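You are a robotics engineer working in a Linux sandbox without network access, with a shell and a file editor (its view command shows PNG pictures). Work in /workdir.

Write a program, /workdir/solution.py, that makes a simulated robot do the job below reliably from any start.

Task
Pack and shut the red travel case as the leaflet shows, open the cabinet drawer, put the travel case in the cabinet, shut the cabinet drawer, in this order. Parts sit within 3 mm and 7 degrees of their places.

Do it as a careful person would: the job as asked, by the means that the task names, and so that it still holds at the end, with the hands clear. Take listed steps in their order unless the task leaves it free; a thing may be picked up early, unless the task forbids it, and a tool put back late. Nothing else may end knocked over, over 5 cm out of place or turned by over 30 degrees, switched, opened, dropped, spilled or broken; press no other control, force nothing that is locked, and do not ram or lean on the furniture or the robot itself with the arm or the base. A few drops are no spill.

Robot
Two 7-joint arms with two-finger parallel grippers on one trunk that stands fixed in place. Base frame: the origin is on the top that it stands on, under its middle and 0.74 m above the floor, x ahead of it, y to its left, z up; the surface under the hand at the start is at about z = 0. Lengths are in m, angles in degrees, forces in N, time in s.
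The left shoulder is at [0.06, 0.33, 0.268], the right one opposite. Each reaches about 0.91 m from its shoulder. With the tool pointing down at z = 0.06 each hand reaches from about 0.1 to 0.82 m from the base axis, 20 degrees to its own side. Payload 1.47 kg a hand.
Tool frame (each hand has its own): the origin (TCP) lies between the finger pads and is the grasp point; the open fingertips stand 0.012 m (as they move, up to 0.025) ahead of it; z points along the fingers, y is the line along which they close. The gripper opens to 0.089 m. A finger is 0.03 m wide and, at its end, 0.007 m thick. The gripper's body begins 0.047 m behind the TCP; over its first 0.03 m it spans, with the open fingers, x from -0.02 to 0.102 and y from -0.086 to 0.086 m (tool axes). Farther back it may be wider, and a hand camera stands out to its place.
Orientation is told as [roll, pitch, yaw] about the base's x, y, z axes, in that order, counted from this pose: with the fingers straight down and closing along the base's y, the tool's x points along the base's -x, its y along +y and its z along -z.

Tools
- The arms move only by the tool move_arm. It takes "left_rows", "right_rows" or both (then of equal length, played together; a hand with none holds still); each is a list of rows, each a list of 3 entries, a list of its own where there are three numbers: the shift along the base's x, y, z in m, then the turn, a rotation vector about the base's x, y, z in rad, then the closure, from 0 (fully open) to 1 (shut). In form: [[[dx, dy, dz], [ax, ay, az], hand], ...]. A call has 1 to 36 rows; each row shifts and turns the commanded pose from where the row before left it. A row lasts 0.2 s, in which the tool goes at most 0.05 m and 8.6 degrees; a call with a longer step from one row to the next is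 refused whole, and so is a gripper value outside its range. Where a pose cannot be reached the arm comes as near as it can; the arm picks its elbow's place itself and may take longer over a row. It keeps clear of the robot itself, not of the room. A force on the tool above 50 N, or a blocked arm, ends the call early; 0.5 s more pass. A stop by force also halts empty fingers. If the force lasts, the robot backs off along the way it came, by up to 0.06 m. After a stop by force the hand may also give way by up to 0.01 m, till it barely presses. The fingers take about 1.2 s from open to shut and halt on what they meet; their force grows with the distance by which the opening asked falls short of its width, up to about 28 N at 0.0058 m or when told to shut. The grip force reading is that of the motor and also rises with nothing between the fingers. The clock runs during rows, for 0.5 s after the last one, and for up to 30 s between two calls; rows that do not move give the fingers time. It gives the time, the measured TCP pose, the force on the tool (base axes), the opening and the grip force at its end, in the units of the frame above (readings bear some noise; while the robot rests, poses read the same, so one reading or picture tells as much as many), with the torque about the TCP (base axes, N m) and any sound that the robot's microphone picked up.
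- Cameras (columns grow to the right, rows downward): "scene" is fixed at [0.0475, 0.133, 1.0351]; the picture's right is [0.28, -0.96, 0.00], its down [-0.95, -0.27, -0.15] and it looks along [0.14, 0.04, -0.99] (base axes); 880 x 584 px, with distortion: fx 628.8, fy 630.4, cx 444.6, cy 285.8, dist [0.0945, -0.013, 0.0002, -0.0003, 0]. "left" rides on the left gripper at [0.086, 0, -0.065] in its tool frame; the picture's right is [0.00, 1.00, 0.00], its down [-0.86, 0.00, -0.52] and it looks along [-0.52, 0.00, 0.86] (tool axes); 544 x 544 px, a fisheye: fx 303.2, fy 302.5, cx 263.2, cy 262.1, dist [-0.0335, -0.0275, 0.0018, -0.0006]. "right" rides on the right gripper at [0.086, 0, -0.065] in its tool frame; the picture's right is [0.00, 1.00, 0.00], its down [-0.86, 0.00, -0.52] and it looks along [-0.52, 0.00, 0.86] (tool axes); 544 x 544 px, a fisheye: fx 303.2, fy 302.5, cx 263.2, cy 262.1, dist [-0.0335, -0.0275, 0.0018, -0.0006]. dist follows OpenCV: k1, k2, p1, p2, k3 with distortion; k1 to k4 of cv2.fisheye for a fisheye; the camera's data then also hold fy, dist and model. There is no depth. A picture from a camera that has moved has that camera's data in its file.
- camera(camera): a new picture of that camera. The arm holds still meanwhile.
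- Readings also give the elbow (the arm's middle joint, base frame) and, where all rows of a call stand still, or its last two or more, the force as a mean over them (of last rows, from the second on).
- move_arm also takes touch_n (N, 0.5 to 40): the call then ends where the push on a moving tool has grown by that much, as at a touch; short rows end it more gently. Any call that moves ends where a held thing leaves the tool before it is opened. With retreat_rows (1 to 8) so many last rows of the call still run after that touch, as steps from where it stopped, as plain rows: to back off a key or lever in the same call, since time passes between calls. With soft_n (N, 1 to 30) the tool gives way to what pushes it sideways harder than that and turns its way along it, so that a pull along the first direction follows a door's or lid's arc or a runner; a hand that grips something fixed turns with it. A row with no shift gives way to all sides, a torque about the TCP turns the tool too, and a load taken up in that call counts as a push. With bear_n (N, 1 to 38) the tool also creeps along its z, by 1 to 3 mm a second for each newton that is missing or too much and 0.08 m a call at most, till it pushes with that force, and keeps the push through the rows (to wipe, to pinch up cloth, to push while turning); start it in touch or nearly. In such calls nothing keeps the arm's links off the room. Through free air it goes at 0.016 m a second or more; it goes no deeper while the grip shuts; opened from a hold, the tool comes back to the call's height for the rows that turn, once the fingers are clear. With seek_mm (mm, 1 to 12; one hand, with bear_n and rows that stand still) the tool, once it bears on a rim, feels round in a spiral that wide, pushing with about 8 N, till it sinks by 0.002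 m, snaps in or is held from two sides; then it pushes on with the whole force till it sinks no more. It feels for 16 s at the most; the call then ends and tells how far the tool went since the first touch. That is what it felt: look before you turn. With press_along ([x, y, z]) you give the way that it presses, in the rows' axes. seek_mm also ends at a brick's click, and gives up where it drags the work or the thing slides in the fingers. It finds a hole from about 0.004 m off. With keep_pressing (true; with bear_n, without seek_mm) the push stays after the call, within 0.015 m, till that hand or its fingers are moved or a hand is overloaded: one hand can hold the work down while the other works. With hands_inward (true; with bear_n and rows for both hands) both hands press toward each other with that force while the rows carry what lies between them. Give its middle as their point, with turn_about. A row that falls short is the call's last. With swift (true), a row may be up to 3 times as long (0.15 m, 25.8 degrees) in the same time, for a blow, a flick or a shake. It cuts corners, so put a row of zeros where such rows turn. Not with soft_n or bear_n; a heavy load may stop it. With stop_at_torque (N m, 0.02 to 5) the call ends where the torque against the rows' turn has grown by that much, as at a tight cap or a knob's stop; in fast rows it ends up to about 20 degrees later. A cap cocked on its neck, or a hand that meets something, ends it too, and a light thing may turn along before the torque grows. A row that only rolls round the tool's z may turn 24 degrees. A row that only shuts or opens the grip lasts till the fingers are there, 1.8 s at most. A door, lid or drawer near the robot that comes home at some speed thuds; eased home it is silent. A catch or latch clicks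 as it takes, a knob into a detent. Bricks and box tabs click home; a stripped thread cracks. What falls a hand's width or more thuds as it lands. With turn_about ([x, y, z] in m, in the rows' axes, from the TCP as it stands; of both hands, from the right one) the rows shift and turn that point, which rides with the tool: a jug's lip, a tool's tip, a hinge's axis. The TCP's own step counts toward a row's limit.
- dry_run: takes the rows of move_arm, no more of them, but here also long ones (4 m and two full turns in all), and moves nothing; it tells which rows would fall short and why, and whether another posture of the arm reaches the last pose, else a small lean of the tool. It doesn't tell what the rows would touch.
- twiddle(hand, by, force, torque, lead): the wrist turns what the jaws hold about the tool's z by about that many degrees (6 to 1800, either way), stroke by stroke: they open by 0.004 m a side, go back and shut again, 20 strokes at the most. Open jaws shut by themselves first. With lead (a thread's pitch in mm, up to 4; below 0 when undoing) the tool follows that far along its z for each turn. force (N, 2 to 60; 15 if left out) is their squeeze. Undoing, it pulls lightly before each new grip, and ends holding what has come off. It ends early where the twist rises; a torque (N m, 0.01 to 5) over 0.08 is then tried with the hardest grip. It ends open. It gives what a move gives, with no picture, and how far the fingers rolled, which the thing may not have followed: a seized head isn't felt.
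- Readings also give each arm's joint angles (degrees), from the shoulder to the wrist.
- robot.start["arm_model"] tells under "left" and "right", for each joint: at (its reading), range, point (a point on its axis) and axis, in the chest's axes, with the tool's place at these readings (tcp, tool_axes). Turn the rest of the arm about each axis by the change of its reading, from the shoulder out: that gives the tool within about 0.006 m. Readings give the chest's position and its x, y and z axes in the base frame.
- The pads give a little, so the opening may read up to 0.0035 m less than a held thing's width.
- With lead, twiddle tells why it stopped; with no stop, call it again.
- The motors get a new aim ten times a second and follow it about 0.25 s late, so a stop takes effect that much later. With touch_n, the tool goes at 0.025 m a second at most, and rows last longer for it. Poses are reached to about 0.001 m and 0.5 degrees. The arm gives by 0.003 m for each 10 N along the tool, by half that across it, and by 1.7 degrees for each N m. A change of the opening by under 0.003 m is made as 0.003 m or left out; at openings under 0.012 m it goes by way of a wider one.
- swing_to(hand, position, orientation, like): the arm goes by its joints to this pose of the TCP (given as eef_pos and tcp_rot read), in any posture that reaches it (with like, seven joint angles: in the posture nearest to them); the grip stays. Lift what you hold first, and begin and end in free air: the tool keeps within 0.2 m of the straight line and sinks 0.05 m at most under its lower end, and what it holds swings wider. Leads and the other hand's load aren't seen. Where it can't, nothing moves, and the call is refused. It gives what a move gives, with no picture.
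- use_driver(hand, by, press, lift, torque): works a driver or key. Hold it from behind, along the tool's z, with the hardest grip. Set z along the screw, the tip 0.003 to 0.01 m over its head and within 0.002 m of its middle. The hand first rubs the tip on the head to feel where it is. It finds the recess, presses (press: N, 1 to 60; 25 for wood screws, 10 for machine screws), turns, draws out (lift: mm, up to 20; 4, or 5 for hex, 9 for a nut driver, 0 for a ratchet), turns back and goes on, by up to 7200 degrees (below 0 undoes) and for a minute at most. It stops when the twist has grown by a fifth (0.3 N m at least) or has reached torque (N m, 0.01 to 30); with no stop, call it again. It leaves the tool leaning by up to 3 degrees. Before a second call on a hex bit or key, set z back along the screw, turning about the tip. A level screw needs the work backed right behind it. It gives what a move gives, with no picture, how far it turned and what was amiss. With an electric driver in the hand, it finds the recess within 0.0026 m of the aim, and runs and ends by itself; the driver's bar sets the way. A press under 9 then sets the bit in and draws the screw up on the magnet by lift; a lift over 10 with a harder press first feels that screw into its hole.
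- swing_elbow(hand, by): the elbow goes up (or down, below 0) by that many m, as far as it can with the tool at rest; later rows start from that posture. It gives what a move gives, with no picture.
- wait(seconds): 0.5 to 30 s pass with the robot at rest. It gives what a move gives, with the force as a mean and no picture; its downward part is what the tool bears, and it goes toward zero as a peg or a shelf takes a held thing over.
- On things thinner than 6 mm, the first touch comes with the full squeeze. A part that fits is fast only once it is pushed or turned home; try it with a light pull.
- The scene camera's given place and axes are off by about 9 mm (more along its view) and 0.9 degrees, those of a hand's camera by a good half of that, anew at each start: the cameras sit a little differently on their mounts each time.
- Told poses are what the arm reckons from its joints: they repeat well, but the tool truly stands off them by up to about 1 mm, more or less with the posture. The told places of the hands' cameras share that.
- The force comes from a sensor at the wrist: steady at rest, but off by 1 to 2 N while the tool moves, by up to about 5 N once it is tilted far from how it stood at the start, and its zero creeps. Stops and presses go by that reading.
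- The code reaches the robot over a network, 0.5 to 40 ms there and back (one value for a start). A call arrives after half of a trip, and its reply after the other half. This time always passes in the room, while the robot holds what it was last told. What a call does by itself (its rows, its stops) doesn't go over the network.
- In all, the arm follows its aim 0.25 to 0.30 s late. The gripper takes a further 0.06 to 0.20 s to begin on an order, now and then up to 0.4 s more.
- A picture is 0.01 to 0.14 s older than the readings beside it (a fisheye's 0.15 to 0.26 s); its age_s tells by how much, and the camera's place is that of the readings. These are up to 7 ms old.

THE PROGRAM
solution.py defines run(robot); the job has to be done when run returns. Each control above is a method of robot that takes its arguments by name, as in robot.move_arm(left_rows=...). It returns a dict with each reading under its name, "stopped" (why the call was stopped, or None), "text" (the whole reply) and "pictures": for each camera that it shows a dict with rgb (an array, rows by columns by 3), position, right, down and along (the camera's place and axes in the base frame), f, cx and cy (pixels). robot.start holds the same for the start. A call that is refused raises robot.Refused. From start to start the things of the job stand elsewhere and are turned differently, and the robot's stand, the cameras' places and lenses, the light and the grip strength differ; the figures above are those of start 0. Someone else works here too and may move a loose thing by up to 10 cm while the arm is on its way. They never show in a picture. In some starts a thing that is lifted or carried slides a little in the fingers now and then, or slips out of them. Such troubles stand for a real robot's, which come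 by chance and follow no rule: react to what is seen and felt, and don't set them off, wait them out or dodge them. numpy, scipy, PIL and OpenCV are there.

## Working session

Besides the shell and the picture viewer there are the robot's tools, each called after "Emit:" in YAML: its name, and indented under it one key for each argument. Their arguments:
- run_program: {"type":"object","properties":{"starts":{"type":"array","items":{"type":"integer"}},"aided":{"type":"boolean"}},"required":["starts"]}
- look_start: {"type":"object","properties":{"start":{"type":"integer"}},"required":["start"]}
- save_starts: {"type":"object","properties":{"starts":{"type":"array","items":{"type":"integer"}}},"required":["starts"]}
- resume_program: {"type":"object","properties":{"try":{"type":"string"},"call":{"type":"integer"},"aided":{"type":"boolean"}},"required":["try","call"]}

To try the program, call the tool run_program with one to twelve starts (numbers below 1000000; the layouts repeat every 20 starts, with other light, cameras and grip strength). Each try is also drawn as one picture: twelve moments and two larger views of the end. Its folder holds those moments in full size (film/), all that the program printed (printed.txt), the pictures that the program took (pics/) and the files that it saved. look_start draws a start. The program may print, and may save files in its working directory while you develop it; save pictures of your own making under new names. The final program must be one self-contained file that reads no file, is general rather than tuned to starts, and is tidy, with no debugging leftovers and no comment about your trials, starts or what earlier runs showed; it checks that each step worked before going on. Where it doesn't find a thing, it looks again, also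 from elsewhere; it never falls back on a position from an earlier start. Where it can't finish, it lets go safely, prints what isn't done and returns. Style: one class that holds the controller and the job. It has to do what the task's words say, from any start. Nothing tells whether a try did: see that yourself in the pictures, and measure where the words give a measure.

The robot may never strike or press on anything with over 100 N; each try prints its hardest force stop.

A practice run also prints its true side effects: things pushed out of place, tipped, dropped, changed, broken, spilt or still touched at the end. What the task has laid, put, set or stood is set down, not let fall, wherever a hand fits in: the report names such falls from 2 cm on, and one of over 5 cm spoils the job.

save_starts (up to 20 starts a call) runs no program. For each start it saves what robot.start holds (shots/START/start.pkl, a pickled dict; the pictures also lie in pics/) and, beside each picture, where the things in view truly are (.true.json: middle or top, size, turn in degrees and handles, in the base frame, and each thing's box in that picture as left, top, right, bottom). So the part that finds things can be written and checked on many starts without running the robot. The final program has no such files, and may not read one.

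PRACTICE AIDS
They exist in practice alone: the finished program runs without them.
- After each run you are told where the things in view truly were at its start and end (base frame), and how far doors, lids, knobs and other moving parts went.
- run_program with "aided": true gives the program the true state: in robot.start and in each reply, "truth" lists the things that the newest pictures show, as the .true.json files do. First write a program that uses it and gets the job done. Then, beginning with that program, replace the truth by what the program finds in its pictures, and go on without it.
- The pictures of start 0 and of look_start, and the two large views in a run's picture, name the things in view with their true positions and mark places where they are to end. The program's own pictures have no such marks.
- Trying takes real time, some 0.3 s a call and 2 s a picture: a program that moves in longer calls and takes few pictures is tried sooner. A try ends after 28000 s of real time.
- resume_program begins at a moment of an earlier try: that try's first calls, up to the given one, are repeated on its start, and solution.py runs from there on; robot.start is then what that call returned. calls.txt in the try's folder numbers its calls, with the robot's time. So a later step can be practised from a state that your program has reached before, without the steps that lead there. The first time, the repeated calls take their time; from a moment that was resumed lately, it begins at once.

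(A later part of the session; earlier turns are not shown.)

```bash
cd /workdir && wc -l dev/*.py && cat dev/mk.sh dev/sub.py
```

```text
   127 dev/a_head.py
   192 dev/b_geo.py
    49 dev/base.py
   243 dev/c_vis.py
    17 dev/chk.py
    30 dev/col.py
   152 dev/d_plan.py
    25 dev/e1.py
    25 dev/e10.py
    27 dev/e11.py
    33 dev/e12.py
    28 dev/e13.py
    23 dev/e14.py
    24 dev/e15.py
    12 dev/e16.py
    35 dev/e2.py
    23 dev/e3.py
    15 dev/e4.py
    23 dev/e5.py
    16 dev/e6.py
    22 dev/e7.py
    26 dev/e8.py
    20 dev/e9.py
  1001 dev/e_job.py
    67 dev/fit1.py
    16 dev/fk.py
    12 dev/inh.py
    33 dev/lay.py
    24 dev/lies.py
  1715 dev/main.py
    59 dev/plan0.py
    18 dev/plan1.py
     6 dev/rs.py
    12 dev/rs2.py
    18 dev/sh.py
   129 dev/shim.py
    80 dev/stray.py
     6 dev/sub.py
    18 dev/t1.py
    20 dev/t10.py
     8 dev/t11.py
    14 dev/t12.py
    17 dev/t13.py
    14 dev/t14.py
    22 dev/t15.py
    17 dev/t16.py
    32 dev/t17.py
    13 dev/t18.py
    39 dev/t19.py
    16 dev/t2.py
    22 dev/t20.py
    24 dev/t21.py
    23 dev/t22.py
    30 dev/t23.py
    13 dev/t24.py
     6 dev/t3.py
     7 dev/t4.py
    10 dev/t5.py
    16 dev/t6.py
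    22 dev/t7.py
    21 dev/t8.py
     8 dev/t9.py
    10 dev/two.py
    43 dev/vis.py
    25 dev/x_belief.py
    13 dev/x_casedrop.py
    11 dev/x_drop.py
    16 dev/x_droptest.py
     1 dev/x_joints.py
     9 dev/x_pics.py
  4943 total
#!/bin/sh
# mk.sh final | mk.sh [STOP] [extra.py]
cd /workdir; cat dev/a_head.py dev/b_geo.py dev/c_vis.py dev/d_plan.py dev/e_job.py > dev/main.py
if [ "$1" = final ]; then cp dev/main.py solution.py; else (cat dev/main.py dev/shim.py; echo "STOP = ${1:-99}; VERB = True"; [ -n "$2" ] && cat $2) > solution.py; fi
python -c "import ast;ast.parse(open('solution.py').read())"
def sub(f,a,b,n=1):
    f='/workdir/dev/'+{'a':'a_head','b':'b_geo','c':'c_vis','d':'d_plan','e':'e_job'}.get(f,f)+'.py'
    s=open(f).read(); assert a in s,(f,a); assert n==0 or s.count(a)==1,('many',f,a); open(f,'w').write(s.replace(a,b))
def between(f,a,b,new):
    f='/workdir/dev/'+{'a':'a_head','b':'b_geo','c':'c_vis','d':'d_plan','e':'e_job'}.get(f,f)+'.py'
    s=open(f).read(); i=s.index(a); j=s.index(b,i+1) if b else len(s); open(f,'w').write(s[:i]+new+s[j:])
```

```bash
cd /workdir && sed -n 1,520p dev/e_job.py
```

```text
class Job:
    """The controller of the two arms and the steps of the job."""

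    def __init__(self, robot):
        self.robot = robot
        self.readings = robot.start
        self.aim = {hand: self.pose(hand) for hand in SIDE}
        self.opening = {hand: self.gap(hand) for hand in SIDE}
        self.mount = {hand: np.zeros(6) for hand in SIDE}
        self.load = {hand: [] for hand in SIDE}  # points of what a hand holds, in its tool frame
        self.level = 0.  # the table's height as the right arm tells it
        self.things = {}  # the places of all that stands on the table
        self.homes = {}  # where things stood that had to be moved aside
        self.laid = set()  # the tools that lie in their lanes
        self.portraits = {}  # how the tools first looked on the rest
        self.lost = []  # places at which something left a hand
        self.swung = []  # places of the case at which a hand set out to swing its lid

    # ------------------------------------------------------------------------------ controller

    def pose(self, hand):
        return np.r_[1000 * np.array(self.readings[hand + '_eef_pos']), self.readings[hand + '_tcp_rot'][::-1]]

    def gap(self, hand):
        return 1000 * self.readings[hand + '_finger_gap']

    def bulk(self, hand):
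        """The outer corners of the fingertips and the points of what they hold, in the tool frame."""
        half, tip = self.opening[hand] / 2 + FINGER, fingertip(self.opening[hand])
        return [*product((15, -15), (half, -half), [tip]), *self.load[hand]]

    def rows(self, hand, poses, pace, turn_pace):
        rows, last = [], self.aim[hand]
        closure = float(np.clip(1 - self.opening[hand] / FULL_GAP, 0, 1))
        for pose in poses:
            shift, turn = pose[:3] - last[:3], Rotation.from_matrix(axes(pose) @ axes(last).T).as_rotvec()
            count = int(max(np.linalg.norm(shift) / pace, np.degrees(np.linalg.norm(turn)) / turn_pace)) + 1
            rows += [[(shift / count / 1000).tolist(), (turn / count).tolist(), closure]] * count
            last = pose
        return rows

    def move(self, hand, poses, pace=45., touch=None):
        """Go through poses at so many mm a row. With touch, stop at that force and tell whether it came."""
        poses = np.atleast_2d(poses)
        rows = self.rows(hand, poses, pace, min(pace, 8.3))
        self.aim[hand] = poses[-1]
        for first in range(0, len(rows), 36):
            limits = {'touch_n': touch} if touch else {}
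            reply = self.readings = self.robot.move_arm(**{hand + '_rows': rows[first:first + 36]}, **limits)
            if reply['stopped'] or 'short by' in reply['text']:
                self.aim[hand] = self.pose(hand)
                if touch and 'as much as was asked' in str(reply['stopped']):
                    return True
                if 'left the tool' in str(reply['stopped']):
                    self.lose(hand)
                raise Setback(f"the {hand} arm stopped: {reply['stopped'] or 'out of reach'}")
        return False

    def trim(self, hand, tolerance=.3):
        """Take out what the tool still stands off its aim."""
        goal, pose = self.aim[hand], self.pose(hand)
        if np.linalg.norm(goal[:3] - pose[:3]) > tolerance:
            self.aim[hand] = pose
            self.move(hand, goal)

    def shove(self, hand, pose):
        """Go level to a pose against friction, making up for what the arm gives, and ease off there."""
        for _ in range(3):
            self.move(hand, self.aim[hand] + (pose - self.pose(hand)) * [1, 1, 0, 0, 0, 0], 2)
        self.move(hand, np.r_[self.pose(hand)[:2], self.aim[hand][2:]], 3)

    def fingers(self, hand, gap):
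        if gap != self.opening[hand]:
            self.opening[hand] = gap
            self.move(hand, self.aim[hand])
        return self.gap(hand)

    def reaches(self, hand, poses):
        poses = poses[np.unique(np.linspace(0, len(poses) - 1, 36).round().astype(int))]
        return 'short' not in self.robot.dry_run(**{hand + '_rows': self.rows(hand, poses, np.inf, np.inf)})['text']

    def swing(self, hand, pose, joints):
        """Go to a pose by the joints, with the upper arm untwisted and the last four joints near these."""
        azimuth = bearing(hand, posture(hand, pose)[0] + SHOULDER[hand])
        self.readings = self.robot.swing_to(hand=hand, like=[-SIDE[hand] * azimuth, 0, 0, *joints],
                                            position=(pose[:3] / 1000).tolist(), orientation=pose[:2:-1].tolist())
        self.aim[hand] = self.pose(hand)

    def swing_up(self, hand, x, y):
        """Rise above all things, and swing to look down from there with the arm in a plain posture."""
        with suppress(Setback):
            self.move(hand, raised(self.aim[hand], max(330 - self.aim[hand][2], 0)))
        pose = np.array([x, y, 330., 180, 15, 0])
        self.swing(hand, pose, [110, 0, 80, -SIDE[hand] * bearing(hand, pose)])

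    def untwist(self, hand):
        """Undo the twist that the upper arm gathers as it moves, which would narrow its reach.
        The hand strays meanwhile, so it first rises, the higher the more twist there is."""
        joints, pose = self.readings[hand + '_joint angles'], self.aim[hand]
        if abs(joints[2]) > 45 and not len(self.load[hand]):
            free = max(hand_clearance(pose, self.things, self.bulk(hand)), 20)
            rise = max(60 - free, min(4 * abs(joints[2]) - 130, 300) - pose[2], 0)
            with suppress(Setback, self.robot.Refused):
                self.move(hand, raised(pose, rise))
                self.swing(hand, self.aim[hand], joints[3:])

    def route(self, hand, goal, then=()):
        """A way to a pose over the top of things, or None unless that and the poses to follow are in reach."""
        ways, other, bulk = [], self.aim[OTHER[hand]], self.bulk(hand)
        worst = max(22, 18 - room(hand, self.aim[hand], self.things, bulk))
        for way, cost in routes(hand, self.aim[hand], goal):
            apart = hands_apart(way, other) - min(hands_apart(self.aim[hand], other) - 8, 25)
            lack = np.maximum(10 - np.minimum(room(hand, way, self.things, bulk), apart), 0)
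            cruise = way[way[:, 2] == way[:, 2].max()]
            if lack.max() < worst and hand_clearance(cruise, self.things, bulk).min() > 1:
                ways.append((cost + lack.max() + lack.mean(), way))
        ways = [way for _, way in sorted(ways, key=lambda entry: entry[0])[:5]]
        low = [self.kept_low(hand, way) for way in ways[:3]]
        ways = ([*way, goal] for way in (low + ways if len(self.load[hand]) else ways + low))
        return next((way for way in ways if self.reaches(hand, np.array([*way, *then]))), None)

    def kept_low(self, hand, way):
        """A way that rises only where it has to."""
        low = raised(way, np.minimum(self.aim[hand][2] - way[:, 2], 0))
        count = np.cumprod(room(hand, low, self.things, self.bulk(hand)) > 4).sum()
        return [*low[:count], *way[count - 1:]] if count else way

    def travel(self, hand, goal, then=(), pace=45.):
        """Go to a pose if there is a route, and tell whether there was."""
        way = self.route(hand, goal, then)
        if way:
            self.move(hand, way, pace)
            self.trim(hand, 1.2)
        return bool(way)

    def approach(self, hand, plans, but=(), cost=0., pace=45.):
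        """Of several plans (option, step, pose), go to the start of the best one and give its index."""
        self.untwist(hand)
        plans = np.array(plans, ndmin=3)
        turn = np.array([abs(winding(hand, plan[0]) - winding(hand, self.aim[hand])).max() for plan in plans])
        margins = np.minimum(room(hand, plans, self.obstacles(*but)).min(1),
                             hand_clearance(plans[:, 0], self.obstacles(*but), self.bulk(hand)[:4], COLUMNS))
        order = np.argsort(cost + turn / 30 - np.minimum(margins, 15))
        for index in order[margins[order] > -12][:6]:
            if self.travel(hand, plans[index, 0], plans[index, 1:], pace):
                return index
        raise Setback(f'the {hand} arm finds no way there')

    def obstacles(self, *but):
        return {name: place for name, place in self.things.items() if name not in but}

    def park(self, hand):
        if np.linalg.norm(self.aim[hand][:3] - PARK[hand][:3]) > 20:
            self.approach(hand, PARK[hand])

    def touch_down(self, hand, pose):
        """Feel for a surface that the tool should meet at this pose; give the height at the touch."""
        if self.move(hand, raised(pose, 4), 5, touch=2) or not self.move(hand, raised(pose, -5), 1, touch=1.5):
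            raise Setback('a surface is not where it seems')
        return self.pose(hand)[2]

    def grasp(self, hand, pose, gap, width, play=5.):
        """Come down on a thing with the fingers at that gap, and close them on its width."""
        self.fingers(hand, gap)
        if self.move(hand, pose, 5, touch=3) and np.linalg.norm(self.aim[hand][:3] - pose[:3]) > play:
            raise Setback('the fingers met something on the way down')
        if not max(width - 4, .8) < self.fingers(hand, 0) < width + 2.5:
            self.release(hand, gap)
            raise Setback('the grip missed')

    def release(self, hand, gap, rise=40):
        self.load[hand] = []
        self.fingers(hand, gap)
        self.move(hand, raised(self.aim[hand], np.array([12, rise])), 12)

    def take_along(self, hand, name):
        """Count a thing to the hand that has grasped it, no longer to the table."""
        points = footprint(name, self.things[name])
        self.load[hand] = (points - self.aim[hand][:3]) @ axes(self.aim[hand])
        return self.things.pop(name)

    def lose(self, hand):
        self.load[hand] = []
        self.lost.append(by(self.aim[hand], [-30, 0, -20])[[0, 1, 3]])

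    def let_go(self):
        """Draw the hands back, an empty one first, and set down what is held where it is."""
        for hand in sorted(SIDE, key=lambda hand: len(self.load[hand])):
            self.aim[hand] = self.pose(hand)
            if len(self.load[hand]):
                self.move(hand, raised(self.aim[hand], 27 - self.aim[hand][2]), 4, touch=3)
                self.lose(hand)
            if self.aim[hand][2] < 200:
                self.fingers(hand, self.opening[hand] or self.gap(hand) + 8)
                self.back_off(hand)

    def back_off(self, hand):
        """Draw a hand back along its fingers and up. If the arm can't, take the roomiest steps that it can."""
        try:
            self.move(hand, withdrawal(self.aim[hand], 45), 12)
        except Setback:
            x, y, rise, lean = grid((0, 35, -35), (0, 35, -35), (10, 40), (1, .7))
            for _ in range(3):
                now = self.aim[hand]
                poses = at(now[[0, 1, 3]], x, y, now[2] + rise, 0, *np.outer(now[4:], lean))
                poses = poses[np.argsort(-room(hand, poses, self.things, self.bulk(hand)) - rise / 2)]
                self.move(hand, next((pose for pose in poses if self.reaches(hand, pose[None])), now), 12, touch=5)

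    # --------------------------------------------------------------------------------- looking

    def picture(self, hand):
        self.readings = self.robot.wait(seconds=.6)
        picture = self.robot.camera(camera=hand)['pictures'][hand]
        return make_view(picture, self.pose(hand), self.gap(hand), self.mount[hand])

    def look(self, hand, point, span):
        """A view from straight above a point, with little turning of the hand."""
        turn, pitch = grid(range(-180, 180, 20), (18, 6, 30))
        poses = by(at([*point[:2], self.aim[hand][3]], 0, 0, point[2] + span, turn, pitch), CAMERA)
        self.approach(hand, poses[:, None], cost=abs(pitch - 18) / 4)
        return self.picture(hand)

    def locate(self, hand, name, span=160, base=0.):
        """Look closely at a thing, following it if it has been moved. Gives the last view."""
        for far in (0, 1, 0, 1, 0):
            known = self.things[name]
            view = self.look(hand, [*known[:2], base + 10], span + 150 * far)
            place = self.recognise(view, name, known, 60 + 100 * far, base)
            if place is not None:
                self.things[name] = place
                if not far and np.linalg.norm(place[:2] - known[:2]) < 30:
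                    return view
        self.survey([name])
        raise Setback(f'the {name} was not where it had been')

    def recognise(self, view, name, near, reach, base=0.):
        """The place of a thing if a view shows it within a reach of a place, else None."""
        place, score = match([view], name, near, reach, 60, base)
        if score < .3:
            return None
        if name in EDGES:
            place, _ = fit(view, name, place, not view['mount'].any()) or (None, None)
        return place

    def follow_case(self, view):
        """Update the open case's place from a view, or from a new one. Gives the view that showed it."""
        place = self.recognise(view, 'case', self.things['case'], 25)
        if place is None:
            return self.locate('right', 'case')
        self.things['case'] = place
        return view

    def survey(self, names=('case', 'rest', 'cabinet', 'leaflet')):
        """Find things from high above, from more places as long as one of them is in doubt."""
        fresh = self.readings is self.robot.start
        views = [make_view(self.robot.start['pictures'][hand], self.aim[hand], self.gap(hand), self.mount[hand])
                 for hand in SIDE if fresh]
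        found = {name: (None, .25) for name in names}
        for count, (hand, x, y) in enumerate(LOOKOUTS):
            if count > 1 or not fresh:
                self.park(OTHER[hand])
            self.swing_up(hand, x, y)
            views.append(self.picture(hand))
            for name, some in product(names, (views, views[-1:])):
                sighted = match(some, name, np.array([400., 0, -90]), (600, 350), SPREADS.get(name, 180))
                found[name] = max(found[name], sighted, key=lambda entry: entry[1])
            self.things.update({name: place for name, (place, _) in found.items() if place is not None})
            if count > 0 and min(score for _, score in found.values()) > .42:
                break
        missing = [name for name, (place, _) in found.items() if place is None]
        if missing:
            raise Setback('not to be seen: ' + ', '.join(missing))
        self.things.setdefault('drawer', self.things['cabinet'])

    def calibrate(self, hand):
        """Find how the hand's camera truly sits, from views of the open case from all sides."""
        self.park(OTHER[hand])
        self.mount[hand][:] = 0
        self.locate(hand, 'case', 190)
        views, traces = [], []
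        for twist, span, pitch, aside in ((260, 170, 18, 55), (260, 170, 18, -55), (180, 240, 18, 0),
                                          (100, 170, 18, 55), (100, 170, 18, -55), (150, 150, 0, 0)):
            point = np.r_[self.things['case'][:2], 10]
            turn, lean = grid((0, 20, -20, 45, -45), (0, 12, -12, 25, -25))
            poses = by(sighting(point, span, bearing(hand, point) - twist + turn, pitch + lean), [0, aside, 0])
            self.approach(hand, poses[:, None], cost=abs(turn) / 8 + abs(lean) / 4)
            views.append(self.picture(hand))
            found = fit(views[-1], 'case', match(views[-1:], 'case', self.things['case'], 20, 5)[0], 1)
            if not found:
                raise Setback('the case does not show clearly')
            traces.append(found[1])
        place, mount, misfit = solve(views, traces, self.things['case'], self.mount[hand], 1, .5)
        if misfit > .45:
            raise Setback('the views of the case disagree')
        self.things['case'], self.mount[hand][:] = place, mount

    # ----------------------------------------------------------------------------- making room

    def plan_table(self):
        """Places for the case and the rest at which the hands have room, moving both little and
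        not carrying the case over the tools."""
        fixed, case, rest = self.obstacles('case', 'rest'), self.things['case'], self.things['rest']
        cases = np.vstack([case, spots(range(-140, -39, 10))])
        case_worth = np.minimum(packing_room(cases, fixed), 22) - 100 * (abs(wrap(cases[:, 2] + 90)) > 51)
        case_worth += np.clip(np.max([lid_room(hand, cases, fixed) for hand in SIDE], 0), 0, 20) / 3
        case_worth -= 8 * ramp(cases[:, 1], 100, 200)
        case_worth[0] += 4
        rests = np.vstack([rest, rest + grid(range(-100, 241, 20), range(-300, 161, 20), range(-60, 61, 20)).T])
        rests = rests[(picking_room(rests, fixed) > 0) | (np.arange(len(rests)) == 0)]
        slides = sweep(rest, rests)
        dragging = np.max([room('right', rest_grip(slides, end, flip), fixed).min(1)
                           for end, flip in product((1, -1), (0, 180))], 0)
        dragging = np.minimum(dragging, clearance(footprint('rest', slides[:, 1:]), fixed).min((1, 2)) + 5)
        dragging[0] = np.inf
        rest_worth = np.minimum(np.minimum(picking_room(rests, fixed), dragging), 22)
        rest_worth -= np.linalg.norm((rests - rest) * [1, 1, 3], axis=1) / 50
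        rest_worth[0] += 8
        cases, case_worth = cases[case_worth > 0], case_worth[case_worth > 0]
        keep = np.argsort(-rest_worth)[:300]
        rests, rest_worth = rests[keep], rest_worth[keep]
        if not len(cases):
            raise Setback('there is no room to work at the case')
        apart = np.array([distance(footprint('case', cases), 'rest', place).min(-1) for place in rests])
        path = at(sweep(case, cases))
        passing = np.maximum([distance(path, 'rest', place).min(-1) for place in rests],
                             distance(path, 'rest', rest).min(-1))
        worth = rest_worth[:, None] + case_worth + np.minimum(apart - 30, 0) + np.minimum(passing - 55, 0) / 4
        r, c = np.unravel_index(worth.argmax(), worth.shape)
        return cases[c], rests[r]

    def arrange(self):
        """Bring the case and the rest to where the two hands can work on them."""
        self.park('left')
        self.locate('right', 'rest', 230)
        case, rest = self.plan_table()
        if np.linalg.norm(rest - self.things['rest']) > 1:
            swept = footprint('rest', sweep(self.things['rest'], rest)).reshape(-1, 3)
            if distance(swept, 'case', self.things['case']).min() < 15:
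                asides = np.vstack([case, spots(case[2:])])
                free = np.min([distance(swept, 'case', asides[:, None]).min(-1) - 10,
                               room('right', hinge_grip(asides, 5, 0), self.obstacles('case')),
                               clearance(footprint('case', asides), self.obstacles('case')).min(-1)], 0)
                self.move_case(asides[np.argmax(np.minimum(free, 15) - np.linalg.norm(asides - case, axis=1) / 50)])
            self.drag_rest(rest)
        self.move_case(case)

    def move_case(self, goal):
        """Carry the open case by its hinge, beside the tools if it holds any."""
        for _ in range(3):
            self.locate('right', 'case')
            off = self.things['case'] - goal
            if np.linalg.norm(off[:2]) < 8 and abs(wrap(off[2])) < 5:
                return
            x, flip = grid((38,) if self.laid else (5, 38, -48), (0, 180))
            here, there = hinge_grip(self.things['case'], x, flip), hinge_grip(goal, x, flip)
            plans = np.stack([raised(here, 25), here], 1)
            ending = np.minimum(room('right', there, self.obstacles('case')), 15)
            index = self.approach('right', plans, ['case'], abs(x) / 10 - ending)
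            self.grasp('right', here[index], 26, 7)
            self.carry('right', 'case', goal, there[index], 15)
            self.release('right', 22)
        raise Setback('the case does not stay where it is put')

    def carry(self, hand, name, goal, pose, height):
        """Lift the grasped case, take it to a place and lower it till it stands."""
        width = self.gap(hand)
        self.take_along(hand, name)
        try:
            self.move(hand, raised(self.aim[hand], 12), 5)
            self.approach(hand, raised(pose, height), [name, 'drawer', 'cabinet'], pace=25)
            if abs(self.gap(hand) - width) > 3:
                raise Setback('the case has slipped')
            self.move(hand, raised(pose, -2), 3, touch=3)
        finally:
            self.things[name] = goal + np.r_[self.aim[hand][:2] - pose[:2], self.aim[hand][3] - pose[3]]

    def drag_rest(self, goal):
        """Slide the rest over the table by the end of its rails."""
        for _ in range(3):
            self.locate('right', 'rest', 230)
            start = self.things['rest']
            goal = np.r_[goal[:2], start[2] + wrap(2 * (goal[2] - start[2])) / 2]
            if np.linalg.norm(start - goal) < 8:
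                return
            plans = [rest_grip(sweep(start, goal), end, flip) for end, flip in product((1, -1), (0, 180))]
            plan = plans[self.approach('right', [[raised(plan[0], 30), *plan] for plan in plans], ['rest'])]
            self.grasp('right', plan[0], 62, 41)
            self.homes.setdefault('rest', start)
            self.things['rest'] = goal
            self.move('right', plan, 5, touch=12)
            self.release('right', 55)
        raise Setback('the rest does not stay where it is put')

    # --------------------------------------------------------------------------------- packing

    def feel_level(self):
        """Touch the floor of the case, to know heights as the right arm tells them."""
        self.fingers('right', 0)
        pose = at(self.things['case'], 35, -29, BASE_FLOOR + fingertip(0))
        self.approach('right', [raised(pose, 20), pose], ['case'])
        self.level = self.touch_down('right', pose) - pose[2]
        self.release('right', 30)

    def pack(self, tool):
        """Bring a tool from the rest under its loop."""
        self.park('left')
        case, rest, fixed = self.things['case'], self.things['rest'], self.obstacles('case', 'rest')
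        if min(packing_room(case, fixed), picking_room(rest, fixed)) < -3 or abs(wrap(case[2] + 90)) > 65:
            self.arrange()
        if tool.name not in self.laid:
            self.pick(tool)
            try:
                self.lay(tool)
            finally:
                if len(self.load['right']) and tool.name not in self.laid:
                    self.put_on_rest(tool, tool.grip[0])
        self.push_home(tool)
        self.lost.clear()

    def pick(self, tool):
        """Take a tool from its berth. One that fell is first brought back there and turned as it had
        lain: it is upside down if it looks unlike its portrait, unless its other face did more so."""
        other_face = 0
        for count in range(8):
            view, place = self.inspect(tool, .43 - .03 * count if self.lost else .33)
            if place is None or abs(wrap(place[2] - self.things['rest'][2])) > 90:
                other_face = unlike = 0
                if not self.retrieve(tool, self.find(tool) if place is None else np.r_[place, RAIL_TOP, 0]):
                    continue
                place = shifted(self.things['rest'], 0, tool.berth)
                self.move('right', at(place, tool.grip[0], 0, 90))
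            else:
                first = self.portraits.setdefault(tool.name, portrait(view, tool, place))
                unlike = unlikeness(view, tool, place, first)
            self.lift(tool, place)
            if self.edgewise(tool):
                self.turn_over(tool, 1)
            elif unlike > max(.1, .8 * other_face):
                self.turn_over(tool, 2)
                other_face = unlike
            else:
                return
            self.put_on_rest(tool, tool.grip[0])
        raise Setback(f'the {tool.name} does not lie as it should')

    def inspect(self, tool, least):
        """A view of a tool's berth, and the tool's place if it fits there that well, either way round."""
        for again in (False, True):
            if again:
                self.locate('right', 'rest', 230)
            berth = shifted(self.things['rest'], 0, tool.berth)
            self.approach('right', at(berth, tool.grip[0], 0, 90))
            self.fingers('right', tool.width + 14)
            view = self.picture('right')
            (ahead, score), (behind, rival) = (match([view], tool.name, berth + [0, 0, turn], (10, 8), 10, RAIL_TOP)
                                               for turn in (0, 180))
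            if max(score, rival) > least:
                return view, behind if rival > score and self.lost else ahead
        return view, None

    def lift(self, tool, place):
        """Feel for the rails beside a tool in its berth, and take it by its rear end."""
        (grip_x, grip_z), gap = tool.grip, tool.width + 14
        self.fingers('right', gap)
        pose = at(place, 28, 0, RAIL_TOP + fingertip(gap))
        self.move('right', raised(pose, 12), 15)
        rail = self.touch_down('right', pose)
        self.move('right', [raised(self.aim['right'], 1), at(place, grip_x, 0, rail + max(grip_z, 1)),
                            at(place, grip_x, 0, rail + grip_z)], 8)
        self.pinch(tool, grip_x, self.pose('right')[2] - rail + fingertip(gap))

    def pinch(self, tool, x, depth):
        """Close on a tool whose underside is that far ahead of the TCP, and raise it."""
        if not .5 < self.fingers('right', 0) < tool.width + 2.5:
            raise Setback(f'the grip missed the {tool.name}')
        self.load['right'] = [[x + side * tool.length / 2, 0, depth] for side in (1, -1)]
        self.move('right', raised(self.aim['right'], 20), 6)

    def edgewise(self, tool):
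        return self.gap('right') < (tool.width + tool.height) / 2

    def surroundings(self, tool):
        """The loops and the other tools, as boxes."""
        case, boxes = self.things['case'], []
        for other in TOOLS:
            packed = other.name in self.laid
            place = shifted(case, LOOP_X, other.lane) if packed else shifted(self.things['rest'], -1, other.berth)
            x, y, low = other.length / 2 + 3, other.width / 2 + 2.5, other.floor if packed else RAIL_TOP
            boxes += [(place, -x, x, -y, y, low, low + other.height)] * (other is not tool)
        return boxes + [(case, -28, -15.5, -54, 54, 5, 11)]

    def find(self, tool):
        """Look for a stray tool: where something left a hand, round its berth and round the case."""
        self.locate('right', 'case')
        self.fingers('right', 0)
        case, rest, known = self.things['case'], self.things['rest'], self.surroundings(tool)

        def seek(centre, span, reach):
            points = [at(centre + [0, 0, turn], span / 4)[:3] for turn in (0, 120, 240)]
            views = [oddities(self.look('right', point, span), case, rest, known) for point in points]
            return find_stray(views, tool, centre, reach, relief(case, rest) + known, self.obstacles('case', 'rest'))

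        finds = []
        for centre in [*self.lost[-1:], shifted(rest, 0, tool.berth), case, shifted(rest, -90), shifted(rest, 110)]:
            with suppress(Setback):
                finds.append(seek(centre, 190, 100))
                if finds[-1][1] > .3:
                    break
        lie, score = max(finds, key=lambda entry: entry[1], default=(None, 0))
        if score < .1:
            raise Setback(f'the {tool.name} is not to be seen')
        return seek(lie[:3], 140, 10)[0]

    def retrieve(self, tool, lie):
        """Lay a stray tool in its berth, and tell whether it lies there on its edge. One that may
        not come to be level in the hand is laid on the bare table instead, to be taken anew."""
        boxes = relief(self.things['case'], self.things['rest']) + self.surroundings(tool)
        poses, x, gap, above = map(np.array, zip(*stray_grips(tool, lie, boxes)))
        poses, flip = raised(poses, self.level), (poses[:, 3] - lie[2]).round()
```

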